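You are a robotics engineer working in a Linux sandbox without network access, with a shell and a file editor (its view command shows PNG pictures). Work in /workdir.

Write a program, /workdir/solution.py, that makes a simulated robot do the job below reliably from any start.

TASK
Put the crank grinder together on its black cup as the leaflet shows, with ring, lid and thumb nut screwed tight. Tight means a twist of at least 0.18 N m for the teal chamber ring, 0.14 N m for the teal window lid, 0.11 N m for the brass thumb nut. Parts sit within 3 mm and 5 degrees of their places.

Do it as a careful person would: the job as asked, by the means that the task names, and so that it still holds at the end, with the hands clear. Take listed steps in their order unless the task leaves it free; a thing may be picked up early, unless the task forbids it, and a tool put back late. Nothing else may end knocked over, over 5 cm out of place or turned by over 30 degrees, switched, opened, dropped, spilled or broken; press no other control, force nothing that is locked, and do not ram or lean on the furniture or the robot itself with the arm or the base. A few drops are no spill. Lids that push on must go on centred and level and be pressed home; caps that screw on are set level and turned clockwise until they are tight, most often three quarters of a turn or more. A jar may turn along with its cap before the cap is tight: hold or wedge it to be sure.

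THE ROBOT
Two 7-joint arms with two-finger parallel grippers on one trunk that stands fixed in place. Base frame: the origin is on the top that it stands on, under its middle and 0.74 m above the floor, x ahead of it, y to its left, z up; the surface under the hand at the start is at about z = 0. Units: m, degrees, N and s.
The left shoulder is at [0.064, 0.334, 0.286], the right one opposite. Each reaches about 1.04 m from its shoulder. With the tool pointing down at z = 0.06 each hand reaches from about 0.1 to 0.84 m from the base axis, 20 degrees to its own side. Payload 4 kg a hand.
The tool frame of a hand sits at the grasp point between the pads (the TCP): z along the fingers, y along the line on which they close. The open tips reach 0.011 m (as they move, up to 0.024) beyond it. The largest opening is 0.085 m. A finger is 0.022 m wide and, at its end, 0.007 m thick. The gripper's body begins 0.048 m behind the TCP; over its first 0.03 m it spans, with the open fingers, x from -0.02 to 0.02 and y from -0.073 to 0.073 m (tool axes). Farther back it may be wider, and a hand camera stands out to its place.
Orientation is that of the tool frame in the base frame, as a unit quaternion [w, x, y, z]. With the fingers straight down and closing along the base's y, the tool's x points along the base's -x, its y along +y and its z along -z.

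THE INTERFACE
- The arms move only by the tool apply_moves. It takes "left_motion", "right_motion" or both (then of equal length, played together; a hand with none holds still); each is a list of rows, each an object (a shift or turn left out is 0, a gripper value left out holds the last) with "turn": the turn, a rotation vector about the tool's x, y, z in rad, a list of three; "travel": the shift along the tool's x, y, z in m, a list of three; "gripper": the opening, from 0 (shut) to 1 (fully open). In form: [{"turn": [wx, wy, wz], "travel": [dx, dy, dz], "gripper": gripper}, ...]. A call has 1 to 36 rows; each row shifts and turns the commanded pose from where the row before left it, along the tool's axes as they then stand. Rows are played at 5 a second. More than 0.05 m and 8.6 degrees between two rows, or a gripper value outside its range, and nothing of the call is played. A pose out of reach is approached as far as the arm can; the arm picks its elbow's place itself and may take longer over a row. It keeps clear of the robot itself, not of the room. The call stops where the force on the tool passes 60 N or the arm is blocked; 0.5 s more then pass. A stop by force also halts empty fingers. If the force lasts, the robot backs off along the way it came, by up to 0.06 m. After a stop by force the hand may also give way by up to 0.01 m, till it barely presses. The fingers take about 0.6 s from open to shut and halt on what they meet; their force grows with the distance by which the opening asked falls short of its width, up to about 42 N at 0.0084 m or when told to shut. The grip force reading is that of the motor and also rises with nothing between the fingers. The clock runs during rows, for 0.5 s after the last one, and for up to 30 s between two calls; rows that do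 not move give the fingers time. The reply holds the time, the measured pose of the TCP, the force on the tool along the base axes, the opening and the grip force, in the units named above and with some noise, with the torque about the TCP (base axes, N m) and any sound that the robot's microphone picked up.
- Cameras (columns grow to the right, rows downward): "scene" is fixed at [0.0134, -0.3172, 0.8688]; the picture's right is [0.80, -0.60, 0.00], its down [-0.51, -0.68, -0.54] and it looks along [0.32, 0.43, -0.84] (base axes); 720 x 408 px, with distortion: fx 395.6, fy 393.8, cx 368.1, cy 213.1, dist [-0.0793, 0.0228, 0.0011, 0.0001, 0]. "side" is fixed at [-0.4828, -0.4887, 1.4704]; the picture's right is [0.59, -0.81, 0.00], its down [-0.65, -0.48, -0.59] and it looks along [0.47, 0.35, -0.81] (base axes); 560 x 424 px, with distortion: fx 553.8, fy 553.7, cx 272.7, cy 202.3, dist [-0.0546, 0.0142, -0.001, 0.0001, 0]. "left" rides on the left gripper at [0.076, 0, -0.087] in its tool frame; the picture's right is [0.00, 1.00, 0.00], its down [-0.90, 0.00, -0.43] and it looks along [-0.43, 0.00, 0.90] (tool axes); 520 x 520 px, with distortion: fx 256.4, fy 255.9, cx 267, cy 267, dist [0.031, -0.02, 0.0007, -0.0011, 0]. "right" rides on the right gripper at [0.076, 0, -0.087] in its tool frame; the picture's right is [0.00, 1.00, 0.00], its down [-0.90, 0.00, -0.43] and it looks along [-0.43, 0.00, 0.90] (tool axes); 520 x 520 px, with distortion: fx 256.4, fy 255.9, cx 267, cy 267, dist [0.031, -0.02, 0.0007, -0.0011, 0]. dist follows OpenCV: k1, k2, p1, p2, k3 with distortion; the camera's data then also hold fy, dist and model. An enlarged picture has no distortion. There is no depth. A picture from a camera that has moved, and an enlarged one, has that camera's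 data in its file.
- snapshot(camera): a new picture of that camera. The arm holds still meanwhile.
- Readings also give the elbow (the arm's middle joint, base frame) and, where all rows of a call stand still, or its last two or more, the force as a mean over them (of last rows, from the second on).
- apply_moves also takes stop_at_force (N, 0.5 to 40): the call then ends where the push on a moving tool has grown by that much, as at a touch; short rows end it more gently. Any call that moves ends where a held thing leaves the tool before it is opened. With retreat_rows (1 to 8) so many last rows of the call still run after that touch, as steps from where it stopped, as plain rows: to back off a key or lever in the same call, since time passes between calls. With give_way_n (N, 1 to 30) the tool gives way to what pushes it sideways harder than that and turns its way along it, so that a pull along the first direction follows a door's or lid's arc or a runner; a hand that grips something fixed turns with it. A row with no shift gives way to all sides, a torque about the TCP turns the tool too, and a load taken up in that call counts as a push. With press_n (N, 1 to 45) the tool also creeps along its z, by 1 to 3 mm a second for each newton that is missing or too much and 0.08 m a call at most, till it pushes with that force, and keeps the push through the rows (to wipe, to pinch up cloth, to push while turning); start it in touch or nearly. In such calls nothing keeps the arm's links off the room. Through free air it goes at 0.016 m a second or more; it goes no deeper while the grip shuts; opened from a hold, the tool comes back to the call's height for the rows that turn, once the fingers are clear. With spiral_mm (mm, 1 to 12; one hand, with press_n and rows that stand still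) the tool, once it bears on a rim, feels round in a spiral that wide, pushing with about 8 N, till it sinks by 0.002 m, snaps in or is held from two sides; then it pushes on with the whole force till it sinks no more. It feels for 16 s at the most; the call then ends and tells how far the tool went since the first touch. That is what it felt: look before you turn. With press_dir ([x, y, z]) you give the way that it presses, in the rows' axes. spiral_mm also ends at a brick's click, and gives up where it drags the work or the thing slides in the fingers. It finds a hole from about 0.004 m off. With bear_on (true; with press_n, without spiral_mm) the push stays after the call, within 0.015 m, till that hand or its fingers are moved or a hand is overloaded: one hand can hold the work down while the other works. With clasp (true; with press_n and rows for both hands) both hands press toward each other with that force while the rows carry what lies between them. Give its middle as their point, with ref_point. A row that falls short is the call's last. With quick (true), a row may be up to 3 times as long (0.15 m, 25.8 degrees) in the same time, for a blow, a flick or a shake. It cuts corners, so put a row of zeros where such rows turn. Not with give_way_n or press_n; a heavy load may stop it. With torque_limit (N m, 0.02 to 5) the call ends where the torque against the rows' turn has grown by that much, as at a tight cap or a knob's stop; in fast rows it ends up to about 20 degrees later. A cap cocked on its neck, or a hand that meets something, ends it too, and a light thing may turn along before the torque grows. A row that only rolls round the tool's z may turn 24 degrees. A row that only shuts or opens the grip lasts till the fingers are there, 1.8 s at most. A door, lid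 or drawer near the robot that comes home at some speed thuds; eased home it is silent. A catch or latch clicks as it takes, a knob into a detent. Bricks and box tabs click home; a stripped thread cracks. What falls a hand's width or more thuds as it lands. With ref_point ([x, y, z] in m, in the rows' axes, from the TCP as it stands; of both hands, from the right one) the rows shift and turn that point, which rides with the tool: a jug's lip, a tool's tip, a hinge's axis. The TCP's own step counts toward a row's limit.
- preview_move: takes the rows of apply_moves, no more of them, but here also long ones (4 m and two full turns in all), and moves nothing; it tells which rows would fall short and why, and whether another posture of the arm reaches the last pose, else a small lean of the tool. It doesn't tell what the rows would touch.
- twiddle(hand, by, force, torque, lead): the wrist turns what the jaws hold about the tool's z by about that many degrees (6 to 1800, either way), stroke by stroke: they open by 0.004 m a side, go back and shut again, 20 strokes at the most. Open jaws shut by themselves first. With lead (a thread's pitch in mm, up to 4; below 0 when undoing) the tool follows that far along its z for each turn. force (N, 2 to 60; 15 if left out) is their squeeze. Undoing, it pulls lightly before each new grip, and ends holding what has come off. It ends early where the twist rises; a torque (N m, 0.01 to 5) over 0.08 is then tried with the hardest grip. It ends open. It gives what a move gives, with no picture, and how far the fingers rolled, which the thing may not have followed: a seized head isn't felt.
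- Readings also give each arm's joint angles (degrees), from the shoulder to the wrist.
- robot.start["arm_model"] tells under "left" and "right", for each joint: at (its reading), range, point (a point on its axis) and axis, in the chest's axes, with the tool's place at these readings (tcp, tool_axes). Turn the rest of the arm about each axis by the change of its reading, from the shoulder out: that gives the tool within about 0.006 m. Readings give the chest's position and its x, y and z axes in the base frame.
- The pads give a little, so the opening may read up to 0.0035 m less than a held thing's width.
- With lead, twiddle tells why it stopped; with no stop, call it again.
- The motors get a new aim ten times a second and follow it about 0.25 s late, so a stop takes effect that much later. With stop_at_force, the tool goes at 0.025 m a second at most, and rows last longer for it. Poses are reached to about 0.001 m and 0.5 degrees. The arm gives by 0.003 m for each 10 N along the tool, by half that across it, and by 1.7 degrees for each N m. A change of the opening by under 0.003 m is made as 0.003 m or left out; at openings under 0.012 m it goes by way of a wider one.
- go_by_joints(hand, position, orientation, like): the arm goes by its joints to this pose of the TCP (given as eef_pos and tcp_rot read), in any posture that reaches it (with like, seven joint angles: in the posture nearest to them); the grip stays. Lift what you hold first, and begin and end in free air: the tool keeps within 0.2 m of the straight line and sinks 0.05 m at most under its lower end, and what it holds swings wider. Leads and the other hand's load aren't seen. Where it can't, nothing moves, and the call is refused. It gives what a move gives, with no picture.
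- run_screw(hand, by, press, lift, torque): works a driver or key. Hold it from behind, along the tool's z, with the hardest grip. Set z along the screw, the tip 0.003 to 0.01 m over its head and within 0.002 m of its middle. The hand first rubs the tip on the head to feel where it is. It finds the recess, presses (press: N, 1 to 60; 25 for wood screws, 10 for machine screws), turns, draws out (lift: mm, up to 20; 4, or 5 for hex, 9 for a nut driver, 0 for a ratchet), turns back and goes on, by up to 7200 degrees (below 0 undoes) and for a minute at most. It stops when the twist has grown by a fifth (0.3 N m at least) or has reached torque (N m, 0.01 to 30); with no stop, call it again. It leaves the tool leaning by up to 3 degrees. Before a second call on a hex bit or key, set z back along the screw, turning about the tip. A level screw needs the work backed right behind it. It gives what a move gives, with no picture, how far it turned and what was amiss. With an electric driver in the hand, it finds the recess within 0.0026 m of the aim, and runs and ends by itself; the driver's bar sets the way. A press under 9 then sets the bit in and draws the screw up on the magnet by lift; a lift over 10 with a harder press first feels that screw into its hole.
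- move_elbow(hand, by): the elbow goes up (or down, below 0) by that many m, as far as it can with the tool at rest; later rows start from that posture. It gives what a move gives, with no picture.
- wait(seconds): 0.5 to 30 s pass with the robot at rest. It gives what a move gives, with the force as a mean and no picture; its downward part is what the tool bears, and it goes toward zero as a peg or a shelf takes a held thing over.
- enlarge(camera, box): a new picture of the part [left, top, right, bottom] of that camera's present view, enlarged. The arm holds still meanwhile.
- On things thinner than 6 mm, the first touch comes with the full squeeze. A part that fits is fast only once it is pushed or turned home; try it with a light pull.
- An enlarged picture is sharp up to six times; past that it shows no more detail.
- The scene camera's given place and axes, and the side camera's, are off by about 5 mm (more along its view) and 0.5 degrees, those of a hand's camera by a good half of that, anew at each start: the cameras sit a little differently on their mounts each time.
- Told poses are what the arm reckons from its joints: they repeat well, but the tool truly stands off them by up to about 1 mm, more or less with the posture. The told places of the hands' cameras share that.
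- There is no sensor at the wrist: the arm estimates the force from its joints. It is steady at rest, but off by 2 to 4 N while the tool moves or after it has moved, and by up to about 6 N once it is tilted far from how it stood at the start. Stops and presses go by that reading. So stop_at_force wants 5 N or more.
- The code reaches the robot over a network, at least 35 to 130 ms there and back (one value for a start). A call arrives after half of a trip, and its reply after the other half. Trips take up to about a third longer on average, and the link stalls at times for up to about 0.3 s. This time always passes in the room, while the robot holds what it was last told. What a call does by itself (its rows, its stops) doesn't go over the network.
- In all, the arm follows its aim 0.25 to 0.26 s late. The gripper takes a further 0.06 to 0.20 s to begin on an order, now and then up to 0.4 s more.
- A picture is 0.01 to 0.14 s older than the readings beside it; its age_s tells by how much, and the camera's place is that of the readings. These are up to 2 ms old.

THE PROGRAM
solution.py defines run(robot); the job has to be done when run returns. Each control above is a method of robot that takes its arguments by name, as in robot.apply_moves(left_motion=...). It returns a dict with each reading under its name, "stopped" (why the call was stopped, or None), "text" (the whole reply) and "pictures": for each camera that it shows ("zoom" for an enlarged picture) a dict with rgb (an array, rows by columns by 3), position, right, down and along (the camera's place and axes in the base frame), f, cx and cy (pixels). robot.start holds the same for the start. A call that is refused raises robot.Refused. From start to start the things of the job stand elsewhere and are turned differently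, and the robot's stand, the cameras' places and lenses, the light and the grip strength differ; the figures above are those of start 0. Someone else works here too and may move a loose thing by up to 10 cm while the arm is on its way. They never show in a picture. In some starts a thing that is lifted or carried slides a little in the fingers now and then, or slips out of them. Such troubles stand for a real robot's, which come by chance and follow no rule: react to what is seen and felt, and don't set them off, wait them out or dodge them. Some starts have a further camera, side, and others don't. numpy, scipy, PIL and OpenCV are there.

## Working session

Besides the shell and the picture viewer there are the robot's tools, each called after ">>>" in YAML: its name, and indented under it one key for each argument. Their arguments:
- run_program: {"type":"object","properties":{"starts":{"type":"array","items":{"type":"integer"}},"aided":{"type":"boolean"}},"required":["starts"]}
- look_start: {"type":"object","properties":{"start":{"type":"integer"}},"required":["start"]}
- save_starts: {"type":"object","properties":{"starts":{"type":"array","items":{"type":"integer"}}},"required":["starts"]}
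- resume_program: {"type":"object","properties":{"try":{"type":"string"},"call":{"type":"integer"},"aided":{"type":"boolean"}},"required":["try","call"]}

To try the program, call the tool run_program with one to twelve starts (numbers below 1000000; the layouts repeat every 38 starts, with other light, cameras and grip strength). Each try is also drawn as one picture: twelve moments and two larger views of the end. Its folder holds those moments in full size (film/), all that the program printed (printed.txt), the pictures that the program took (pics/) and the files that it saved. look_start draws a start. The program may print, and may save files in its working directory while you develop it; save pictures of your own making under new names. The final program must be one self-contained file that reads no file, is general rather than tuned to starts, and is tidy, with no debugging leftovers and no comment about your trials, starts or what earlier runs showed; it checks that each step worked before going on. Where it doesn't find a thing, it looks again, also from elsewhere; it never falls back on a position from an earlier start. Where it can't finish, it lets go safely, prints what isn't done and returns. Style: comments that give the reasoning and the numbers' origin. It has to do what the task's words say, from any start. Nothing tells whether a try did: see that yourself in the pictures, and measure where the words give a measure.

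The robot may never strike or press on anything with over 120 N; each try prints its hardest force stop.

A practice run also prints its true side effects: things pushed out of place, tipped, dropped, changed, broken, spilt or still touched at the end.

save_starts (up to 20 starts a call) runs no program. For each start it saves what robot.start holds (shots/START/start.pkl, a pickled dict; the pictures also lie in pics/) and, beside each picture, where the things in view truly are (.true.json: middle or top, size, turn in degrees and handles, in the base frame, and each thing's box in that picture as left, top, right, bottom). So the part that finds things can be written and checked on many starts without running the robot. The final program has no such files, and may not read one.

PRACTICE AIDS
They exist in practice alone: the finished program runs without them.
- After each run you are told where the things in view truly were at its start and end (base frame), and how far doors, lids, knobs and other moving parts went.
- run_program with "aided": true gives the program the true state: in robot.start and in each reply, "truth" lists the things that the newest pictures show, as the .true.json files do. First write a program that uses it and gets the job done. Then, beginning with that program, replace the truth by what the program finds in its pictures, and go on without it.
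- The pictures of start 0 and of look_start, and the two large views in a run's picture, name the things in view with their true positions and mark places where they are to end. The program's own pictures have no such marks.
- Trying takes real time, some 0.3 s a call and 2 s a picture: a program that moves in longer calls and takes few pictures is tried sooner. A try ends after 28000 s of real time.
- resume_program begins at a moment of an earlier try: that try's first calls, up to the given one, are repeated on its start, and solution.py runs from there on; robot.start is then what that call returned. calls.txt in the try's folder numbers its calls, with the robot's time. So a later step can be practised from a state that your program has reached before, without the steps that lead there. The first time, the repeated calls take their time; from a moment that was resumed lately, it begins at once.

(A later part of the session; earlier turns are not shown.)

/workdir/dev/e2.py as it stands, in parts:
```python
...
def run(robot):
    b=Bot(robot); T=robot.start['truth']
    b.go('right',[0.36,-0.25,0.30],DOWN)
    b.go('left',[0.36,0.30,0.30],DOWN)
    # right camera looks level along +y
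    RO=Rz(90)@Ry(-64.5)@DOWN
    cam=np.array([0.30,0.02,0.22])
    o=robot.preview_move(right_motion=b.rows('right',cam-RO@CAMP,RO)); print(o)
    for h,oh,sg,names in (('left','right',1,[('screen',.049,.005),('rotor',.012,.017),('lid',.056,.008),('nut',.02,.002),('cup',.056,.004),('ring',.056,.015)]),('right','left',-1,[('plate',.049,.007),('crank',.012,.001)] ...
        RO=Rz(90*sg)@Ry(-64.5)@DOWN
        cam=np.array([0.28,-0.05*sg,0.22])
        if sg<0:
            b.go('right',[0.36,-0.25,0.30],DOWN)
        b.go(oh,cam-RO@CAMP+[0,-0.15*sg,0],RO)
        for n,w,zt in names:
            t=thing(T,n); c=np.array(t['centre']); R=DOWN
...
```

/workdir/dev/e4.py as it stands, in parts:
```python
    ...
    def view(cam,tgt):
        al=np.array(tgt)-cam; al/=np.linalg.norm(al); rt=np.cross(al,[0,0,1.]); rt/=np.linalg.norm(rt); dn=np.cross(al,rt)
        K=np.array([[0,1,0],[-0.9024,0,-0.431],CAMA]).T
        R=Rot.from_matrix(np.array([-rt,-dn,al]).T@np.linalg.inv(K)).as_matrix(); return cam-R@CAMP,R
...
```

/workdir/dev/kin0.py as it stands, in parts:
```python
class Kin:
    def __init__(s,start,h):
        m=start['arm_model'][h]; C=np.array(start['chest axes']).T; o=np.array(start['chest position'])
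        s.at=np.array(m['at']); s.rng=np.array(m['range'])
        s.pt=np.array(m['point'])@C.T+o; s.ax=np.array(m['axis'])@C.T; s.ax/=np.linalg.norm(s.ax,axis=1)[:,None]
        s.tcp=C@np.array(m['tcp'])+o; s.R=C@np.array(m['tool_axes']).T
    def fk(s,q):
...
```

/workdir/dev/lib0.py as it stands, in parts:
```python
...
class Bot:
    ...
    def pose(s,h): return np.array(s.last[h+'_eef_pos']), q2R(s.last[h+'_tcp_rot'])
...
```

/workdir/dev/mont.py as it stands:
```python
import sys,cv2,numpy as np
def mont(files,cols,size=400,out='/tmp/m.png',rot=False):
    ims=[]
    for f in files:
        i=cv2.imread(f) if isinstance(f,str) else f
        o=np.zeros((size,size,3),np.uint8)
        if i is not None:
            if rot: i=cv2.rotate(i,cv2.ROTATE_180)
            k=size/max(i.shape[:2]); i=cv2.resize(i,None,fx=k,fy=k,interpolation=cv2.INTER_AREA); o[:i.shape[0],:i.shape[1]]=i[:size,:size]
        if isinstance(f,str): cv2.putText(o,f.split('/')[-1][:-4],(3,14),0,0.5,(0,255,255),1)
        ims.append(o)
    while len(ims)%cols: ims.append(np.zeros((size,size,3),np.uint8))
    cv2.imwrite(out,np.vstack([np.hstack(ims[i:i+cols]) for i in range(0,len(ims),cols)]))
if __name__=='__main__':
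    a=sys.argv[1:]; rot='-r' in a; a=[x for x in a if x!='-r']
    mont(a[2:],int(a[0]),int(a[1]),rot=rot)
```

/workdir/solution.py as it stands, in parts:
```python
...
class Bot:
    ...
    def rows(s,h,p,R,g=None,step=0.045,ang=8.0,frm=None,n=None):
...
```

View /tmp/m.png

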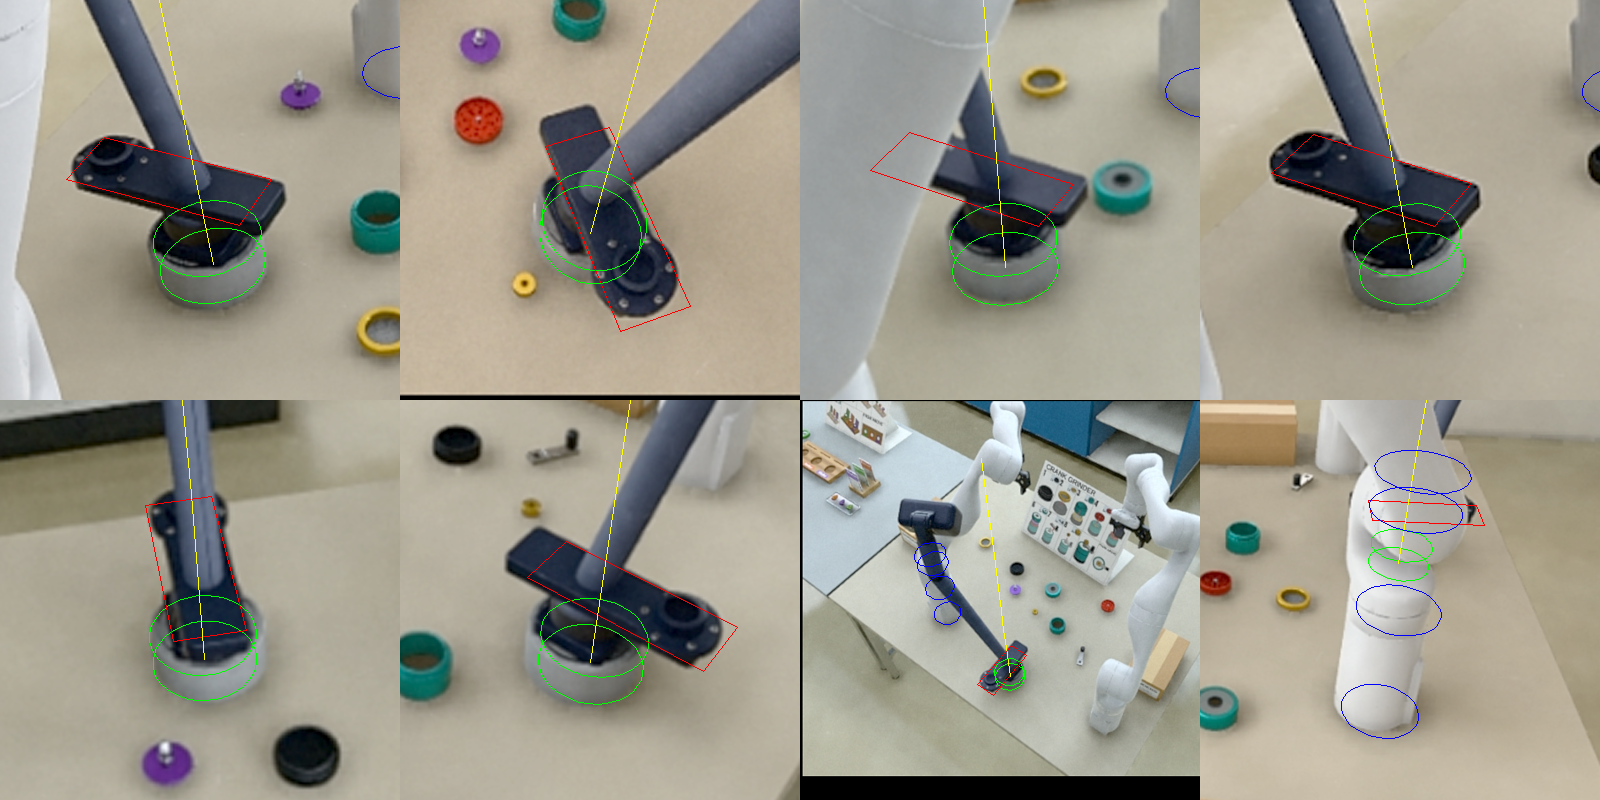

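```bash
cd /workdir
mkdir -p src && cat > src/a_head.py <<'EOF'
"""Assemble the crank grinder on its black cup."""
from collections import namedtuple

import cv2
import numpy as np
from scipy.optimize import least_squares
from scipy.spatial.transform import Rotation

MM = 0.001
UP = np.array([0.0, 0.0, 1.0])
HANDS = ("left", "right")
OTHER = {"left": "right", "right": "left"}


class Trouble(Exception):
    """A step did not work out; the caller may look again and repeat it."""


class Slipped(Trouble):
    """The held part has left the fingers."""


# ---------------------------------------------------------------- geometry

def vec(*values):
    return np.array(values, float)


def norm(v):
    return np.linalg.norm(v, axis=-1)


def wrap(angle, period=360.0):
    return (angle + period / 2) % period - period / 2


def heading(v):
    return np.degrees(np.arctan2(v[..., 1], v[..., 0]))


def toward(yaw):
    """Level unit vector(s) with the given heading in degrees."""
    a = np.radians(yaw)
    return np.stack([np.cos(a), np.sin(a), np.zeros_like(a)], -1)


def rotation(rotvec):
    """Matrices for an array of rotation vectors (rad)."""
    rotvec = np.array(rotvec, float)
    return Rotation.from_rotvec(rotvec.reshape(-1, 3)).as_matrix().reshape(rotvec.shape + (3,))


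def rotvec(matrix):
    return Rotation.from_matrix(matrix.reshape(-1, 3, 3)).as_rotvec().reshape(matrix.shape[:-1])


def spin(yaw):
    return rotation(np.radians(yaw)[..., None] * UP)


def apply(matrix, v):
    return np.einsum("...ij,...j->...i", matrix, v)


# A tool pose is six numbers: the TCP, the yaw in degrees (the heading of the tool's x, where the
# camera sits) and the level rotation vector, in degrees, by which the tool leans from straight
# down. Yaw is never wrapped, so a straight line between two poses says which way the wrist rolls.
DOWN = np.diag([1.0, -1.0, -1.0])


def pose_at(point, yaw, pitch=0.0):
    """A positive pitch swings the fingers toward the camera's side and the wrist away from it."""
    return np.r_[point, yaw, -pitch * toward(yaw + 90.0)[:2]]


def axes_of(pose):
    lean = np.concatenate([pose[..., 4:6], np.zeros_like(pose[..., :1])], -1)
    return rotation(np.radians(lean)) @ spin(pose[..., 3]) @ DOWN


def pose_of(point, axes):
    hinge = np.cross(-UP, axes[:, 2])
    lean = hinge * np.arctan2(norm(hinge), -axes[2, 2]) / max(norm(hinge), 1e-12)
    return np.r_[point, heading(rotation(-lean) @ axes[:, 0]), np.degrees(lean[:2])]


def shifted(pose, shift):
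    return pose + np.r_[shift, 0.0, 0.0, 0.0]


def reach(gap):
    """How far the finger tips stand beyond the TCP: 11 mm when open, and more as the 57.5 mm
    links swing in (24 mm when shut, as the robot's description says)."""
    return 0.011 + np.sqrt(0.0575 ** 2 - (gap / 2 - 0.0056) ** 2) - 0.044
EOF
cat > src/c_arm.py <<'EOF'


# ---------------------------------------------------------------- arms and obstacles

class Arm:
    """Kinematics of one arm from the robot's own model, for whole arrays of postures at once."""

    def __init__(self, start, hand):
        model = start["arm_model"][hand]
        chest, origin = np.array(start["chest axes"]).T, np.array(start["chest position"])
        self.at, self.range = np.array(model["at"]), np.array(model["range"])
        self.points = np.array(model["point"]) @ chest.T + origin
        self.axes = np.array(model["axis"]) @ chest.T
        self.axes /= norm(self.axes)[:, None]
        self.tcp = chest @ model["tcp"] + origin
        self.tool = chest @ np.array(model["tool_axes"]).T
        # With all joints at zero the arm points straight up: that shows the lengths of upper
        # arm, forearm and hand, and the sense in which each joint counts.
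        tcp, self.zero_tool, points, axes = self.forward(np.zeros(7))
        self.sense = np.sign(axes[:, 1] + axes[:, 2])
        self.shoulder = np.r_[points[0, :2], points[1, 2]]
        self.lengths = np.diff([points[1, 2], points[3, 2], points[5, 2], tcp[2]])

    def forward(self, q):
        """TCP, tool axes, and a point and the direction of each joint's axis."""
        turns = rotation(np.radians(q - self.at)[..., None] * self.axes)
        total, shift = np.broadcast_to(np.eye(3), q.shape[:-1] + (3, 3)), np.zeros(q.shape[:-1] + (3,))
        points, axes = [], []
        for i in range(7):
            points.append(total @ self.points[i] + shift)
            axes.append(total @ self.axes[i])
            total = total @ turns[..., i, :, :]
            shift = points[-1] - total @ self.points[i]
        return total @ self.tcp + shift, total @ self.tool, np.stack(points, -2), np.stack(axes, -2)

    def upright(self, poses):
        """Joint angles with the elbow straight up, good to a degree or two; NaN out of reach."""
        upper, fore, hand = self.lengths
        tool = axes_of(poses)
        wrist = poses[..., :3] - hand * tool[..., 2] - self.shoulder
        span = norm(wrist)
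        with np.errstate(invalid="ignore"):
            elbow = np.arccos((span ** 2 - upper ** 2 - fore ** 2) / (2 * upper * fore))
        swing = np.arctan2(wrist[..., 1], wrist[..., 0])
        lift = np.arccos(wrist[..., 2] / span) - np.arctan2(fore * np.sin(elbow), upper + fore * np.cos(elbow))
        forearm = spin(np.degrees(swing)) @ rotation(np.nan_to_num(lift + elbow)[..., None] * vec(0, 1, 0))
        rest = np.swapaxes(forearm, -1, -2) @ tool @ self.zero_tool.T
        angles = [swing, lift, 0 * swing, elbow, np.arctan2(rest[..., 1, 2], rest[..., 0, 2]),
                  np.arccos(np.clip(rest[..., 2, 2], -1, 1)), np.arctan2(rest[..., 2, 1], -rest[..., 2, 0])]
        return np.degrees(np.stack(angles, -1)) * self.sense

    def follow(self, q, paths):
        """Joint angles along paths (path, step, 6). apply_moves makes the least joint motion
        for each step, so the same rule foretells its postures; NaN where it would fall short."""
        q = np.tile(q, (len(paths), 1))
        tools, out = axes_of(paths), np.empty(paths.shape[:2] + (7,))
        lost = np.zeros(len(paths), bool)
        for k in range(paths.shape[1]):
            for _ in range(2):
                tcp, tool, points, axes = self.forward(q)
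                error = np.concatenate([paths[:, k, :3] - tcp, rotvec(tools[:, k] @ np.swapaxes(tool, 1, 2))], 1)
                jac = np.concatenate([np.cross(axes, tcp[:, None] - points), axes], 2)
                gain = np.linalg.solve(np.swapaxes(jac, 1, 2) @ jac + 1e-4 * np.eye(6), error[..., None])
                q = q + np.degrees(jac @ gain)[..., 0]
            lost |= norm(error[:, :3]) > 0.01
            out[:, k] = np.where(lost[:, None], np.nan, q)
        return out

    def slack(self, q):
        """Degrees to the nearest joint limit. A nearly straight elbow or wrist counts as a limit
        too: there the joints have to race for the tool to keep its line."""
        room = np.minimum(q - self.range[:, 0], self.range[:, 1] - q).min(-1)
        return np.nan_to_num(np.minimum(room, np.minimum(q[..., 3] - 20, np.abs(q[..., 5]) - 4)), nan=-99.0)

    def balls(self, q, gap):
        """Centres and radii of balls that cover hand, forearm and upper arm."""
        tcp, tool, points, _ = self.forward(np.nan_to_num(q))
        hand = hand_balls(gap)
        share = np.linspace(0, 1, 6)[1:, None]
        wrist, elbow = points[..., 5:6, :], points[..., 3:4, :]
        centres = [tcp[..., None, :] + hand[:, :3] @ np.swapaxes(tool, -1, -2),
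                   wrist + share * (elbow - wrist), elbow + share * (self.shoulder - elbow)]
        return np.concatenate(centres, -2), np.r_[hand[:, 3], [0.052] * 5, [0.062] * 5]


def hand_balls(gap):
    """x, y, z and radius in the tool frame, measured on pictures that one hand took of the other."""
    tip, balls = reach(gap), []
    for side in (-1, 1):
        balls += [(x, side * (gap / 2 + 0.004), tip - 0.005, 0.005) for x in (-0.006, 0.006)]
        balls += [(x, side * (gap / 2 + 0.007), tip - back, 0.008) for x in (-0.004, 0.004) for back in (0.015, 0.028)]
        balls += [(0, side * (gap / 2 + 0.013), tip - 0.052, 0.02),
                  (0, side * (0.042 + gap / 6), -0.058, 0.02), (0, side * (0.042 + gap / 6), -0.08, 0.02),
                  (0.058, side * 0.022, -0.15, 0.03)]
    balls += [(0, 0, -0.072, 0.026), (-0.04, 0, -0.098, 0.027), (0.083, 0, -0.097, 0.023), (0.055, 0, -0.113, 0.012)]
    balls += [(0, 0, z, 0.042) for z in (-0.12, -0.16, -0.21)] + [(0, 0, z, 0.05) for z in (-0.26, -0.31)]
    return np.array(balls)


# An obstacle is a function that gives the distance of points from its surface.

def outside(*excess):
    excess = np.stack(excess)
    return np.linalg.norm(np.maximum(excess, 0), axis=0) + np.minimum(excess.max(0), 0)


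def drum(centre, radius, height):
    return lambda p: outside(norm(p[..., :2] - centre[:2]) - radius, p[..., 2] - height)


def block(centre, yaw, size):
    def distance(p):
        excess = np.abs((p - centre) @ spin(yaw)) - np.array(size) / 2
        return outside(*np.moveaxis(excess, -1, 0))
    return distance


def rod(a, b, radius):
    def distance(p):
        share = np.clip((p - a) @ (b - a) / norm(b - a) ** 2, 0, 1)
        return norm(p - a - share[..., None] * (b - a)) - radius
    return distance


# The leaflet is a 420 x 297 mm board that leans back by 27 degrees on a stand 193 mm deep.
BOARD_WIDTH, BOARD_LENGTH, BOARD_LEAN, BOARD_DEPTH = 0.42, 0.297, np.radians(27), 0.193


def easel(foot, yaw):
    """foot: the middle of the board's lower edge; yaw: the heading from its face to its back."""
    def distance(p):
        back, side, up = np.moveaxis((p - foot) @ spin(yaw), -1, 0)
        return outside(up * np.sin(BOARD_LEAN) - back * np.cos(BOARD_LEAN), back - BOARD_DEPTH,
                       np.abs(side) - BOARD_WIDTH / 2, up - BOARD_LENGTH * np.cos(BOARD_LEAN))
    return distance


# The robot's trunk, measured on pictures: a round foot, a neck, a flat bracket and a pole that leans back.
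TRUNK = [drum(vec(0, 0), 0.053, 0.037), drum(vec(0, 0), 0.038, 0.08),
         block(vec(-0.018, 0, 0.086), 0.0, (0.178, 0.058, 0.03)), rod(vec(0, 0, 0.09), vec(-0.27, 0, 1.0), 0.024)]
EOF
cat > /tmp/t.py <<'EOF'
exec(open('src/a_head.py').read()); exec(open('src/c_arm.py').read())
import pickle,time
np.set_printoptions(precision=3,suppress=True,linewidth=150)
st=pickle.load(open('shots/0/start.pkl','rb'))
a=Arm(st,'left'); print(a.lengths,a.shoulder,a.sense)
p=pose_at([.3,.1,.05],40,20); print(p,axes_of(p),pose_of(p[:3],axes_of(p))); q=a.upright(p); print(q,a.forward(q)[:2])
q0=np.array([38.0, 8.0, -0.3, 88.1, -0.1, 84.0, -38.1])
W=[[.35,.1,.36,0],[.35,.1,.12,0],[.25,-.15,.12,0],[.38,.4,.12,0],[.33,0,.12,0],[.33,0,.12,90],[.33,0,.12,180],[.33,0,.12,90],[.33,0,.12,0],[.33,0,.12,-90]]
W=np.c_[W,np.zeros((len(W),2))]
P=np.concatenate([np.linspace(W[i],W[i+1],21)[1:] for i in range(len(W)-1)])
t=time.time(); Q=a.follow(q0,P[None])[0]; print(time.time()-t); print(Q[19::20].round(1))
# pole lean
exec(open('dev/lib0.py').read().split('class Bot')[0]); 
def project(pic,P):
    P=np.atleast_2d(P)-pic['position']
    x=P@pic['right']/(P@pic['along']); y=P@pic['down']/(P@pic['along']); k1,k2=pic['dist'][:2]; r2=x*x+y*y; c=1+k1*r2+k2*r2*r2
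    return np.stack([pic['f']*x*c+pic['cx'],pic['fy']*y*c+pic['cy']],1)
ims=[]
for s,c in ((27,'side'),(37,'side'),(0,'side')):
    pic=pickle.load(open(f'shots/{s}/start.pkl','rb'))['pictures'][c]; im=pic['rgb'][:,:,::-1].copy()
    for u in project(pic,np.linspace([0,0,.09],[-.27,0,1],20)): cv2.circle(im,tuple(np.int32(u)),2,(0,0,255),-1)
    ims.append(im)
cv2.imwrite('/tmp/m.png',cv2.resize(np.hstack(ims),None,fx=.6,fy=.6))
EOF
python3 /tmp/t.py
```

```text
[0.421 0.314 0.31 ] [0.06  0.33  0.286] [-1.  1.  1.  1.  1.  1.  1.]
[  0.3     0.1     0.05   40.     12.856 -15.321] [[ 0.72   0.643  0.262]
 [ 0.604 -0.766  0.22 ]
 [ 0.342 -0.    -0.94 ]] [  0.3     0.1     0.05   40.     12.856 -15.321]
[  61.934   33.461   -0.     126.881   41.166   30.561 -139.661] (array([0.299, 0.1  , 0.05 ]), array([[ 0.72 ,  0.643,  0.262],
       [ 0.604, -0.766,  0.22 ],
       [ 0.342, -0.   , -0.94 ]]))
0.0684821605682373
[[  37.9   23.7   -0.4  116.5    0.2   39.8  -38.4]
 [  67.9   38.6   -0.6   87.5    0.4   53.9  -68.6]
 [  -8.4   19.5    5.2  124.1   -2.9   36.5   15.7]
 [  50.7   29.2    0.3  106.1   -0.2   44.7  -50.3]
 [  67.9   30.4   24.8  106.8  -17.    46.4 -124.2]
 [  83.5   36.    49.3  107.4  -34.1   52.6 -197.8]
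 [  67.9   30.4   24.8  106.8  -17.    46.4 -124.3]
 [  50.7   29.2    0.3  106.1   -0.2   44.7  -50.3]
 [  33.7   31.8  -24.2  105.4   17.4   46.4   23.2]]
```

View /tmp/m.png

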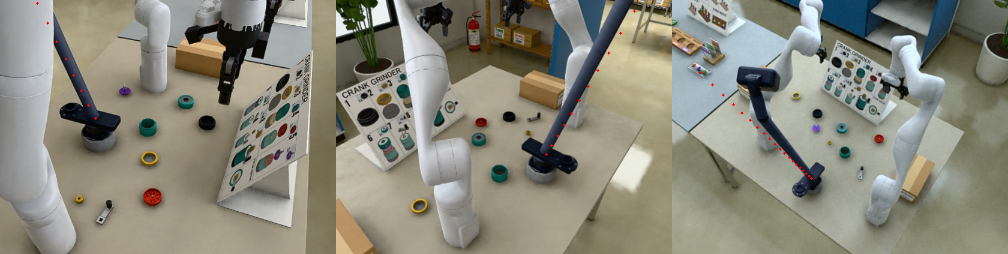

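```bash
cd /workdir && sed -i 's/rod(vec(0, 0, 0.09), vec(-0.27, 0, 1.0), 0.024)\]/rod(vec(0, 0, 0.09), vec(-0.14, 0, 0.7), 0.024),\n         rod(vec(-0.14, 0, 0.7), vec(-0.08, 0, 0.95), 0.07)]/' src/c_arm.py && cat > src/d_rig.py <<'EOF'


# ---------------------------------------------------------------- moving

FULL_GAP = 0.085
SHUT = 0.0


def opening(gap):
    return float(np.clip(gap / FULL_GAP, 0.0, 1.0))


def polyline(corners, step, turn=8.0):
    """Poses along straight legs, at most `step` and `turn` degrees apart. Each corner comes twice,
    so that the arm, which follows 0.25 s late, does not cut it."""
    poses = []
    for a, b in zip(corners[:-1], corners[1:]):
        d = b - a
        count = int(np.ceil(max(norm(d[:3]) / step, (abs(d[3]) + norm(d[4:])) / turn, 1e-6)))
        poses += [a] * bool(poses) + list(np.linspace(a, b, count + 1)[1:])
    return np.array(poses)


def rows_along(start, poses):
    poses = np.vstack([start, poses])
    tools = axes_of(poses)
    back = np.swapaxes(tools[:-1], 1, 2)
    return [{"travel": t.tolist(), "turn": w.tolist()}
            for t, w in zip(apply(back, np.diff(poses[:, :3], axis=0)), rotvec(back @ tools[1:]))]


class Rig:
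    """The robot's readings, and motion that keeps clear of the obstacles it is told about."""

    def __init__(self, robot):
        self.robot = robot
        self.state = dict(robot.start)
        self.arms = {hand: Arm(robot.start, hand) for hand in HANDS}
        # Each arm stands on a column of 47 mm radius with the shoulder's housing on top.
        self.body = TRUNK + [drum(arm.shoulder, 0.05, 0.3) for arm in self.arms.values()]
        self.housings = [rod(arm.shoulder - 0.06 * UP, arm.shoulder, 0.072) for arm in self.arms.values()]
        self.random = np.random.default_rng(0)

    def call(self, name, **arguments):
        try:
            reply = getattr(self.robot, name)(**arguments)
        except self.robot.Refused as refusal:
            raise Trouble(f"{name} was refused: {refusal}") from None
        self.state.update(reply)
        return reply

    def pose(self, hand):
        w, x, y, z = self.state[hand + "_tcp_rot"]
        return pose_of(np.array(self.state[hand + "_eef_pos"]), Rotation.from_quat([x, y, z, w]).as_matrix())

    def joints(self, hand):
        return np.array(self.state[hand + "_joint angles"])

    def gap(self, hand):
        return float(np.clip(self.state[hand + "_finger_gap"], 0.0, FULL_GAP))

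    def play(self, hand, rows, **options):
        """Plays rows, 36 to a call. Returns why they stopped early, or None."""
        for first in range(0, len(rows), 36):
            stopped = self.call("apply_moves", **{hand + "_motion": rows[first:first + 36]}, **options)["stopped"]
            if stopped and "left the tool" in stopped:
                raise Slipped(stopped)
            if stopped:
                return stopped
        return None

    def line(self, hand, goal, step=0.02, **options):
        """Straight to a nearby pose, rolling the short way round."""
        start = self.pose(hand)
        start[3] = goal[3] - wrap(goal[3] - start[3])
        return self.play(hand, rows_along(start, polyline([start, goal], step)), **options)

    def shift(self, hand, by, step=0.02, **options):
        return self.line(hand, shifted(self.pose(hand), by), step, **options)

    def set_gap(self, hand, gap):
        self.play(hand, [{"gripper": opening(gap)}])

    def clearance(self, hand, q, gap, obstacles, load=None, other=None):
        """Least distance, for each posture, of the arm and its load (balls in the tool frame)
        from the obstacles, the table, the robot's body and the other arm (joints, gap)."""
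        arm = self.arms[hand]
        centres, radii = arm.balls(q, gap)
        if load is not None:
            tcp, tool, _, _ = arm.forward(np.nan_to_num(q))
            centres = np.concatenate([tcp[..., None, :] + load[:, :3] @ np.swapaxes(tool, -1, -2), centres], -2)
            radii = np.r_[load[:, 3], radii]
        # The upper arm starts at its own shoulder, so it is left out against the body.
        low, low_radii = centres[..., :-5, :], radii[:-5]
        gaps = [(obstacle(low) - low_radii).min(-1) for obstacle in obstacles + self.body + self.housings]
        gaps.append((TRUNK[-2](centres) - radii).min(-1))
        # The table's height is known to a millimetre, so it needs less room than what was seen.
        gaps.append((low[..., 2] - low_radii).min(-1) + 0.012)
        if other is not False:
            others, other_radii = self.arms[OTHER[hand]].balls(*(other or (self.joints(OTHER[hand]), self.gap(OTHER[hand]))))
            squares = (centres ** 2).sum(-1)[..., None] + (others ** 2).sum(-1) - 2 * centres @ others.T
            gaps.append((np.sqrt(np.abs(squares)) - radii[:, None] - other_radii).min((-1, -2)))
        return np.min(gaps, 0)

    def reachable(self, hand, start, poses):
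        """The robot's own check, which also knows how far it keeps from itself."""
        picked = poses[np.unique(np.linspace(0, len(poses) - 1, 36).round().astype(int))]
        return "every row is in reach" in self.call("preview_move", **{hand + "_motion": rows_along(start, picked)})["text"]

    def routes(self, start, goal, attempt):
        """Corners of candidate paths: first straight and over the top, then by random detours."""
        middle = (start + goal) / 2
        top = max(start[2], goal[2])
        raised = lambda pose, z: np.r_[pose[:2], z, pose[3:]]
        if attempt == 0:
            yield [start, goal]
            for z in top + vec(0.0, 0.04, 0.1, 0.2):
                yield [start, raised(start, z), raised(goal, z), goal]
            return
        for _ in range(25):
            scatter = self.random.normal(size=6) * vec(0.05, 0.05, 0, 25, 4, 4) * attempt
            via = raised(middle + scatter, min(start[2], goal[2]) + self.random.choice([0, 0.03, 0.08, 0.16]) * attempt)
            z = max(via[2], top)
            yield [start, via, goal]
            yield [start, raised(start, z), raised(via, z), raised(goal, z), goal]

    def plan(self, hand, goal, obstacles, load=None, then=(), step=0.04, margin=0.015, attempts=4):
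        """Poses of a clear path to the goal from which the poses `then` can be reached in turn, or None."""
        arm, start, gap = self.arms[hand], self.pose(hand), self.gap(hand)
        goals = [goal + vec(0, 0, 0, 360 * k, 0, 0) for k in range(-2, 3) if abs(goal[3] + 360 * k - start[3]) < 400]
        slack_now = arm.slack(self.joints(hand))
        for attempt in range(attempts):
            routes = [route for end in goals for route in self.routes(start, end, attempt)]
            paths = [np.vstack([start, polyline(route, 0.02)]) for route in routes]
            tails = [polyline([path[-1]] + [pose + path[-1] - goal for pose in then], 0.03) if then else path[-1:]
                     for path in paths]
            count = max(len(path) + len(tail) for path, tail in zip(paths, tails))
            poses = np.array([np.vstack([path, tail] + [tail[-1]] * (count - len(path) - len(tail)))
                              for path, tail in zip(paths, tails)])
            joints = arm.follow(self.joints(hand), poses)
            costs = []
            for index in np.flatnonzero(arm.slack(joints).min(1) > min(2.5, slack_now - 0.5)):
                path = paths[index]
                clear = self.clearance(hand, joints[index, :len(path)], gap, obstacles, load)
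                # A path that begins or ends in a tight spot has to gain room as it leaves the spot.
                need = np.minimum.reduce([np.full(len(path), margin)] + [
                    clear[end] - 0.002 + 0.1 * norm(path[:, :3] - path[end, :3]) for end in (0, -1)])
                if (clear >= need).all() and clear[-1] > 0:
                    # Height costs extra with a load: what slips from low down stays upright.
                    height = 0 if load is None else 600 * path[:, 2].mean()
                    costs.append((len(path) + height, index))
            for _, index in sorted(costs)[:3]:
                if self.reachable(hand, start, poses[index, 1:]):
                    return polyline(routes[index], step)
        return None

    def travel(self, hand, goal, obstacles, load=None, then=(), **options):
        step = 0.04 if load is None else 0.025
        path = self.plan(hand, goal, obstacles, load, then, step, **options)
        if path is None:
            raise Trouble(f"the {hand} arm finds no clear way")
        stopped = self.play(hand, rows_along(self.pose(hand), path))
        if stopped or norm(self.pose(hand)[:3] - goal[:3]) > 0.005:
            raise Trouble(f"the {hand} arm fell short ({stopped})")
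EOF
cat > dev/aid.py <<'EOF'

import pickle, time
np.set_printoptions(precision=4, suppress=True, linewidth=170)
def thing(T,n): return [t for t in T if n in t['name']][0]
NAMES=['cup','screen','ring','plate','rotor','lid','crank','nut']
def true_furniture(T):
    out=[]
    for t in T:
        c=np.array(t['centre'])
        if t['name']=='leaflet': out.append(easel(c*[1,1,0]-0.0965*toward(t['yaw']+90.),t['yaw']+90.))
        if 'carton' in t['name']: out.append(block(c,float(t['yaw']),t['size']))
    return out
def dump(pic,name,**extra):
    cv2.imwrite(name+'.png',pic['rgb'][:,:,::-1]); d={k:v for k,v in pic.items() if k!='rgb'}; d.update(extra); pickle.dump(d,open(name+'.pk','wb'))
EOF
cat > dev/e5.py <<'EOF'
CAMP=np.array([0.076,0,-0.087]); CAMA=np.array([-0.431,0,0.9024])
def run(robot):
    g=Rig(robot); T=robot.start['truth']; obs=true_furniture(T)
    P={n:np.array(thing(T,n)['centre']) for n in NAMES if any(n in t['name'] for t in T)}
    obs+=[drum(c,0.03,c[2]*2) for c in P.values()]
    def zoom(h,c,name,half=0.04):
        p=g.pose(h); R=axes_of(p); d=(c-p[:3])@R-CAMP; z=d@CAMA; u=267+256*np.array([d[1],d@[-0.9024,0,-0.431]])/z; w=max(44,256*half/z)
        o=g.call('enlarge',camera=h,box=[int(np.clip(v,0,520)) for v in (u[0]-w,u[1]-w,u[0]+w,u[1]+w)]); dump(o['pictures']['zoom'],name,pose=p,hand=h,truth=o['truth'])
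    park={h:pose_at([0.26,0.58*s,0.33],55.*s) for h,s in (('left',1),('right',-1))}
    for h in HANDS: g.shift(h,[0,0,max(0,0.33-g.pose(h)[2])],0.04)
    for h,s in (('left',1),('right',-1)):
        t=time.time(); g.travel(h,park[h],obs); print(h,'parked',g.joints(h),g.state['time_s'])
    for c in ('scene','side'):
        o=g.call('snapshot',camera=c); dump(o['pictures'][c],'survey_'+c,truth=T)
    for h,s in (('left',1),('right',-1)):
        for i,(x,y,yaw,pitch) in enumerate(((0.36,0.33,0,0),(0.27,0.08,0,-10),(0.33,0.12,150,0))):
            try: g.travel(h,pose_at([x,y*s,0.33],-yaw*s*1.,pitch),obs)
            except Trouble as e: print(e); continue
            o=g.call('snapshot',camera=h); dump(o['pictures'][h],f'survey_{h}{i}',truth=T,pose=g.pose(h)); print(h,i,g.joints(h))
        for n,c in P.items():
            if (c[1]>0)!=(s<0) and False: continue
            d=[norm(c[:2]-g.arms[k].shoulder[:2]) for k in (h,OTHER[h])]
            if not 0.27<d[0]<0.62 or (0.27<d[1]<d[0]): continue
            az=heading(c-g.arms[h].shoulder); top=c*[1,1,2]
            for i,(dy,dz,off) in enumerate(((-100,0.05,0),(-100,0.11,0),(0,0.045,0.07),(0,0.06,0),(100,0.05,0))):
                try: g.travel(h,pose_at(top+dz*UP-off*toward(az+dy),az+dy),obs,attempts=1)
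                except Trouble as e: print(n,i,e); continue
                zoom(h,top-0.005*UP,f'{n}{i}',0.04 if n!='nut' else 0.02)
        g.travel(h,park[h],obs); print(h,'parked',g.joints(h),g.state['time_s'])
EOF
cat src/a_head.py src/c_arm.py src/d_rig.py dev/aid.py dev/e5.py > solution.py
```

```text
(no output)
```

>>> run_program:
  starts: [4,9,18]
  aided: true

```text
start 4: the program ran to its end; ended at 170 s after 150 calls; force stops 0; side effects: none; picture: runs/008_start4/film.png
truly, at the start (base frame, m): black catch cup middle [0.415, -0.105, 0.011], turned -65.0 degrees; gold sifting screen middle [0.531, 0.26, 0.006], turned -34.0 degrees; red toothed plate middle [0.439, -0.29, 0.008], turned -92.0 degrees; purple rotor middle [0.214, 0.134, 0.021], turned 147.0 degrees; grinder crank middle [0.42, 0.067, 0.015], turned 21.0 degrees; teal chamber ring middle [0.42, -0.008, 0.017], turned -93.0 degrees; teal window lid middle [0.436, 0.239, 0.011], turned -13.0 degrees; brass thumb nut middle [0.376, 0.167, 0.006], turned -44.0 degrees; stock carton middle [0.4, -0.47, 0.045], turned -87.0 degrees; leaflet middle [0.699, 0.03, 0.133], turned -90.0 degrees
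truly, at the end (base frame, m): black catch cup middle [0.415, -0.105, 0.011], turned -65.0 degrees; gold sifting screen middle [0.531, 0.26, 0.006], turned -34.0 degrees; red toothed plate middle [0.439, -0.29, 0.008], turned -92.0 degrees; purple rotor middle [0.214, 0.134, 0.021], turned 147.0 degrees; grinder crank middle [0.42, 0.067, 0.015], turned 21.0 degrees; teal chamber ring middle [0.42, -0.008, 0.017], turned -93.0 degrees; teal window lid middle [0.436, 0.239, 0.011], turned -13.0 degrees; brass thumb nut middle [0.376, 0.167, 0.006], turned -44.0 degrees; stock carton middle [0.4, 0.53, 0.045], turned -93.0 degrees; stock carton middle [0.4, -0.47, 0.045], turned -87.0 degrees
left parked [-35.2   1.4  17.2 100.9  -0.6  77.8  -2.4] 8.7
right parked [-61.7   2.3 -10.3 100.    0.3  77.9  -3.9] 15.5
left 0 [ -9.3  -0.6  -8.7 103.   -0.1  77.5   0.3]
left 1 [ 18.    9.8 -30.3  94.   -2.3  84.3 -48.1]
left 2 [ -4.9   8.9 -49.   95.8   6.5  78.5 105. ]
left parked [  0.    0.5  52.8 101.7  -0.4  77.9  -2.4] 90.9
right 0 [-41.3  -0.3 -40.6 102.7   0.   77.2   0.6]
right 1 [ -3.6  15.5 -60.   93.2   5.   84.8 -56.7]
right 2 [ -20.    40.3 -104.3   96.    38.9   94.3   65.4]
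right parked [-117.    30.9 -100.2   98.8   30.2   87.8  -41.1] 170.4

start 9: the program ran to its end; ended at 175 s after 147 calls; force stops 0; side effects: none; picture: runs/008_start9/film.png
truly, at the start (base frame, m): black catch cup middle [0.205, -0.011, 0.011], turned -178.0 degrees; gold sifting screen middle [0.447, 0.262, 0.006], turned 148.0 degrees; red toothed plate middle [0.305, -0.019, 0.008], turned -153.0 degrees; purple rotor middle [0.352, 0.357, 0.021], turned 35.0 degrees; grinder crank middle [0.324, -0.146, 0.015], turned -154.0 degrees; teal chamber ring middle [0.237, 0.103, 0.017], turned -45.0 degrees; teal window lid middle [0.403, 0.088, 0.011], turned -129.0 degrees; brass thumb nut middle [0.421, 0.157, 0.006], turned 13.0 degrees; leaflet middle [0.672, 0.027, 0.133], turned -86.0 degrees; stock carton middle [0.4, -0.47, 0.045], turned -87.0 degrees; stock carton middle [0.4, 0.53, 0.045], turned -93.0 degrees
truly, at the end (base frame, m): black catch cup middle [0.205, -0.011, 0.011], turned -178.0 degrees; gold sifting screen middle [0.447, 0.262, 0.006], turned 148.0 degrees; red toothed plate middle [0.305, -0.019, 0.008], turned -153.0 degrees; purple rotor middle [0.352, 0.357, 0.021], turned 35.0 degrees; grinder crank middle [0.324, -0.146, 0.015], turned -154.0 degrees; teal chamber ring middle [0.237, 0.103, 0.017], turned -45.0 degrees; teal window lid middle [0.403, 0.088, 0.011], turned -129.0 degrees; brass thumb nut middle [0.421, 0.157, 0.006], turned 13.0 degrees; stock carton middle [0.4, 0.53, 0.045], turned -93.0 degrees; stock carton middle [0.4, -0.47, 0.045], turned -87.0 degrees
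left parked [-47.3   1.8   4.3 100.6   0.   77.5  -3.3] 8.5
right parked [-54.5   2.   -2.8 100.2  -0.1  78.   -3.4] 15.3
left 0 [-20.8  -0.3 -20.1 102.3  -0.1  78.1   0.7]
left 1 [  5.4  11.7 -46.5  93.8   0.8  84.1 -51.9]
left 2 [-23.5  20.6 -82.3  95.8  20.7  81.6  89. ]
ring 2 the left arm finds no clear way
left parked [-163.5  -21.4  -84.8   98.7  -21.4   84.    26.5] 109.3
right 0 [-27.6  -0.1 -26.7 102.5  -0.2  77.8   0.7]
right 1 [  5.2  12.1 -47.   93.8   1.2  84.2 -52.1]
right 2 [-23.9  23.7 -86.3  95.7  23.5  83.1  84.8]
right parked [-87.2   3.4 -37.1  99.5   2.   77.9  -5.4] 174.9

start 18: the program ran to its end; ended at 174 s after 150 calls; force stops 0; side effects: none; picture: runs/008_start18/film.png
truly, at the start (base frame, m): black catch cup middle [0.361, 0.056, 0.011], turned 123.0 degrees; gold sifting screen middle [0.423, 0.249, 0.006], turned 6.0 degrees; red toothed plate middle [0.356, -0.057, 0.008], turned 116.0 degrees; purple rotor middle [0.482, -0.055, 0.021], turned -34.0 degrees; grinder crank middle [0.287, -0.244, 0.015], turned 150.0 degrees; teal chamber ring middle [0.382, -0.228, 0.017], turned 65.0 degrees; teal window lid middle [0.453, 0.342, 0.011], turned 124.0 degrees; brass thumb nut middle [0.46, 0.154, 0.006], turned 47.0 degrees; leaflet middle [0.661, 0.118, 0.133], turned -86.0 degrees; stock carton middle [0.4, 0.53, 0.045], turned -93.0 degrees; stock carton middle [0.4, -0.47, 0.045], turned -87.0 degrees
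truly, at the end (base frame, m): black catch cup middle [0.361, 0.056, 0.011], turned 123.0 degrees; gold sifting screen middle [0.423, 0.249, 0.006], turned 6.0 degrees; red toothed plate middle [0.356, -0.057, 0.008], turned 116.0 degrees; purple rotor middle [0.482, -0.055, 0.021], turned -34.0 degrees; grinder crank middle [0.287, -0.244, 0.015], turned 150.0 degrees; teal chamber ring middle [0.382, -0.228, 0.017], turned 65.0 degrees; teal window lid middle [0.453, 0.342, 0.011], turned 124.0 degrees; brass thumb nut middle [0.46, 0.154, 0.006], turned 47.0 degrees; stock carton middle [0.4, 0.53, 0.045], turned -93.0 degrees; stock carton middle [0.4, -0.47, 0.045], turned -87.0 degrees
left parked [-61.1   2.1  -9.8 100.2   0.2  77.6  -3.7] 8.6
right parked [-50.3   1.9   1.6 100.4  -0.3  77.8  -2.9] 15.4
left 0 [-34.    0.  -33.1 102.2  -0.1  77.9   1.1]
left 1 [  1.4  13.1 -52.2  93.5   2.5  84.3 -53.6]
left 2 [-22.5  32.  -95.7  95.7  31.8  88.2  74.4]
left parked [-46.9   1.7   4.6 100.7  -0.1  77.6  -3.4] 109.6
right 0 [-23.2  -0.1 -23.  102.5   0.1  77.7   0.3]
right 1 [  5.2  12.1 -46.3  93.4   0.8  84.5 -52. ]
right 2 [-23.4  20.  -81.6  95.8  20.2  81.4  89.5]
right parked [-69.9   2.3 -18.4 100.2   0.4  77.9  -4. ] 173.8
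```

```bash
cd /workdir && cat > src/e_view.py <<'EOF'


# ---------------------------------------------------------------- pictures and outlines

class View:
    """A picture with its camera. For a hand camera, `tool` is the hand's pose and `mount` the
    camera's error on it: a shift (m) and a turn (rad), both in the tool's axes."""

    def __init__(self, picture, tool=None, mount=None):
        self.picture, self.tool = picture, tool
        self.rgb = np.asarray(picture["rgb"])
        self.size = vec(*self.rgb.shape[1::-1])
        self.focal = vec(picture["f"], picture.get("fy", picture["f"]))
        self.middle = vec(picture["cx"], picture["cy"])
        self.dist = picture.get("dist")
        self.remount(np.zeros(6) if mount is None else mount)

    def remount(self, mount):
        tool = np.eye(3) if self.tool is None else axes_of(self.tool)
        self.origin = self.picture["position"] + tool @ mount[:3]
        self.axes = rotation(tool @ mount[3:]) @ np.array([self.picture[k] for k in ("right", "down", "along")]).T

    def project(self, points):
        local = (points - self.origin) @ self.axes
        xy = local[..., :2] / np.maximum(local[..., 2:], 1e-3)
        if self.dist is not None:
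            k1, k2, p1, p2, k3 = self.dist
            x, y = xy[..., 0], xy[..., 1]
            # Beyond the picture's corners the lens polynomial would fold back into the picture.
            r2 = np.minimum(x * x + y * y, 2.5)
            xy = xy * (1 + r2 * (k1 + r2 * (k2 + r2 * k3)))[..., None] + np.stack(
                [2 * p1 * x * y + p2 * (r2 + 2 * x * x), p1 * (r2 + 2 * y * y) + 2 * p2 * x * y], -1)
        return xy * self.focal + self.middle

    def shows(self, pixels, border=0):
        return ((pixels >= border) & (pixels <= self.size - 1 - border)).all(-1)

    def scale(self, point):
        """Pixels to a metre at that point."""
        return self.focal[0] / ((point - self.origin) @ self.axes[:, 2])


def sample(image, pixels):
    return cv2.remap(image, pixels.astype(np.float32), None, cv2.INTER_LINEAR, borderMode=cv2.BORDER_REPLICATE)


class Spot(namedtuple("Spot", "point axes")):
    """Where a part is: the middle of its underside, and its axes (z up when it stands upright)."""

    def moved(self, change):
        return Spot(self.point + change[:3], rotation(change[3:]) @ self.axes)

    def place(self, local):
        return self.point + local @ self.axes.T

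    def within(self, pose):
        """The same spot in the frame of a tool pose."""
        tool = axes_of(pose)
        return Spot((self.point - pose[:3]) @ tool, tool.T @ self.axes)

    def carried(self, pose):
        """The reverse of `within`."""
        tool = axes_of(pose)
        return Spot(pose[:3] + tool @ self.point, tool @ self.axes)

    @property
    def tilt(self):
        return np.degrees(np.arccos(np.clip(self.axes[2, 2], -1, 1)))

    @property
    def yaw(self):
        return heading(self.axes[:, 0])


def standing(point, yaw=0.0):
    return Spot(np.array(point, float), spin(yaw))


class Shape:
    """The edges of a part and the solids that can hide them, in mm from the middle of its underside.
    circles: (radius, z[, x]); lines: (x, y, z, x, y, z); tubes: (inner, outer, low, high[, x])."""

    def __init__(self, circles=(), tubes=(), lines=()):
        points, tangents, groups = [], [], []
        for radius, z, *x in circles:
            around = np.linspace(0, 360, int(24 + 3 * radius), endpoint=False)
            points.append(radius * toward(around) + vec(sum(x), 0, z))
            tangents.append(toward(around + 90))
        for line in lines:
            a, b = vec(*line[:3]), vec(*line[3:])
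            points.append(np.linspace(a, b, int(3 + 1.5 * norm(b - a)))[1:-1])
            tangents.append(np.tile((b - a) / norm(b - a), (len(points[-1]), 1)))
        self.group = np.concatenate([np.full(len(p), i) for i, p in enumerate(points)])
        self.points, self.tangents = np.concatenate(points) * MM, np.concatenate(tangents)
        self.tubes = np.array([list(tube) + [0] * (5 - len(tube)) for tube in tubes]).reshape(-1, 5) * MM

    def visible(self, view, spot, gap=None):
        """Which edge points neither the part itself nor the fingers (at this gap) hide."""
        sight = (view.origin - spot.point) @ spot.axes - self.points
        rays = self.points[:, None] + (sight / norm(sight)[:, None])[:, None] * np.arange(0.7, 50, 0.7)[:, None] * MM
        hidden = np.zeros(rays.shape[:2], bool)
        for inner, outer, low, high, x in self.tubes:
            radius = np.hypot(rays[..., 0] - x, rays[..., 1])
            hidden |= (radius >= inner) & (radius < outer) & (rays[..., 2] > low) & (rays[..., 2] < high)
        if gap is not None:
            x, y, z = np.moveaxis((spot.place(rays) - view.tool[:3]) @ axes_of(view.tool), -1, 0)
            hidden |= (np.abs(x) < 0.012) & (np.abs(np.abs(y) - gap / 2 - 0.007) < 0.0077) & (z < reach(gap) + MM)
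        return ~hidden.any(1) & view.shows(view.project(spot.place(self.points)), 3)


class Tracer:
    """Lays a shape's edges on the edges in one picture."""

    def __init__(self, view, shape, gap=None):
        self.view, self.shape, self.gap = view, shape, gap
        # A logarithm makes the faint edges of black parts count like those of bright ones.
        self.image = cv2.GaussianBlur(np.log(view.rgb.astype(np.float32) + 20), (0, 0), 1.0)

    def profiles(self, spot, width):
        """For each visible edge point the picture's edge strength along its normal, a pixel apart."""
        index = np.flatnonzero(self.shape.visible(self.view, spot, self.gap))
        if len(index) < 12:
            raise Trouble("the part is out of the picture")
        points = self.shape.points[index]
        pixels = self.view.project(spot.place(points))
        along = self.view.project(spot.place(points + 0.1 * MM * self.shape.tangents[index])) - pixels
        along /= norm(along)[:, None]
        normals = along[:, ::-1] * vec(1, -1)
        across = pixels[:, None] + np.arange(-width - 1, width + 2)[:, None] * normals[:, None]
        values = sum(sample(self.image, across + k * along[:, None]) for k in (-2, 0, 2)) / 3
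        return index, pixels, normals, norm(values[:, 2:] - values[:, :-2]) / 2

    def search(self, spot, radius):
        """The shift across the part's axis, up to `radius`, that puts most of its edges on edges."""
        scale = self.view.scale(spot.point)
        width = int(radius * scale * 1.1) + 2
        index, pixels, normals, strength = self.profiles(spot, width)
        strength = np.minimum(strength, 0.12) ** 0.5
        steps = np.arange(-radius, radius, 1.5 / scale)
        grid = np.stack(np.meshgrid(steps, steps), -1).reshape(-1, 2)
        grid = grid[norm(grid) <= radius]
        points = spot.place(self.shape.points[index])
        slopes = np.array([((self.view.project(points + MM * axis) - pixels) * normals).sum(1) / MM for axis in spot.axes.T[:2]])
        columns = np.clip(np.rint(grid @ slopes).astype(int) + width, 0, 2 * width)
        score = strength[np.arange(len(index)), columns].mean(1)
        return Spot(spot.point + spot.axes[:, :2] @ grid[score.argmax()], spot.axes), score.max()

    def match(self, spot, width):
        """Pairs each edge point with the strongest picture edge near it, to a part of a pixel."""
        index, pixels, normals, strength = self.profiles(spot, int(2 * width) + 1)
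        left, mid, right = strength[:, :-2], strength[:, 1:-1], strength[:, 2:]
        offsets = np.arange(mid.shape[1]) - mid.shape[1] // 2
        peaks = np.where((mid > left) & (mid >= right) & (mid > 0.012), mid ** 0.5, 0) * np.exp(-0.5 * (offsets / width) ** 2)
        pick = np.arange(len(index)), peaks.argmax(1)
        found = peaks[pick] > 0
        a, b, c = left[pick][found], mid[pick][found], right[pick][found]
        offset = offsets[pick[1]][found] + 0.5 * (a - c) / (a - 2 * b + c)
        self.seen, self.index, self.normals = len(index), index[found], normals[found]
        self.targets = pixels[found] + offset[:, None] * self.normals
        self.weights = np.minimum(b / 0.05, 1.0) ** 0.5

    def misses(self, spot):
        return ((self.view.project(spot.place(self.shape.points[self.index])) - self.targets) * self.normals).sum(1)

    def support(self, spot):
        """The share of the visible edge points that lie on a picture edge."""
        self.match(spot, 1.5)
        return (self.weights * (np.abs(self.misses(spot)) < 1.3)).sum() / self.seen


def solve(residuals, spread):
    """Robust least squares for a change whose entries are expected within `spread` (0: fixed)."""
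    spread = np.array(spread, float)
    free = np.eye(len(spread))[spread > 0] * spread
    x = np.zeros(len(free))
    for _ in range(4):
        misses = residuals(x @ free)
        jac = np.array([residuals((x + 0.01 * unit) @ free) - misses for unit in np.eye(len(x))]).T / 0.01
        # Edge points err in runs, not one by one: ten of them count as one good to half a pixel.
        weights = 0.4 / (1 + (misses / 1.0) ** 2)
        x = x - np.linalg.solve(jac.T @ (weights[:, None] * jac) + np.eye(len(x)), jac.T @ (weights * misses) + x)
    return x @ free


def refine(tracer, start, spread, widths=(5, 3, 2, 1.5), first=None):
    """The spot near `start` (within `spread`: shift in m, turn in rad) that fits the picture best."""
    spot = first or start
    for width in widths:
        tracer.match(spot, width)
        spot = start.moved(solve(lambda change: tracer.weights * tracer.misses(start.moved(change)), spread))
    return spot
EOF
cat > dev/off.py <<'EOF'
import glob,sys,os,pickle,json,time
for f in sorted(glob.glob('/workdir/src/[a-y]_*.py')): exec(compile(open(f).read(),f,'exec'))
exec(open('/workdir/dev/aid.py').read())
sys.path.insert(0,'/workdir/dev'); from mont import mont
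def load(name,mount=None):
    d=pickle.load(open(name+'.pk','rb')); d['rgb']=np.ascontiguousarray(cv2.imread(name+'.png')[:,:,::-1]); return View(d,d.get('pose'),mount)
def overlay(view,shape,spot,gap=None,k=1,gamma=0.7,text=''):
    im=cv2.resize(view.rgb[:,:,::-1],None,fx=k,fy=k,interpolation=cv2.INTER_CUBIC); im=(255*(im/255.)**gamma).astype(np.uint8)
    for u in view.project(spot.place(shape.points[shape.visible(view,spot,gap)])): cv2.circle(im,tuple(np.int32(((u+.5)*k-.5)*16)),12,(0,0,255) if im[...,2].mean()<1.3*im[...,1].mean() else (0,255,0),-1,cv2.LINE_AA,4)
    cv2.putText(im,text,(4,22),0,0.7,(0,255,255),2)
    return im
EOF
cat > /tmp/t.py <<'EOF'
exec(open('/workdir/dev/off.py').read())
# radial edge profile in the nadir views: centre by symmetry
import matplotlib
EOF
python3 /tmp/t.py; python3 dev/mont.py 5 330 runs/008_start4/{cup,rotor,crank,ring}{0,1,2,3,4}.png
```

```text
Traceback (most recent call last):
  File "/tmp/t.py", line 3, in <module>
    import matplotlib
ModuleNotFoundError: No module named 'matplotlib'
```

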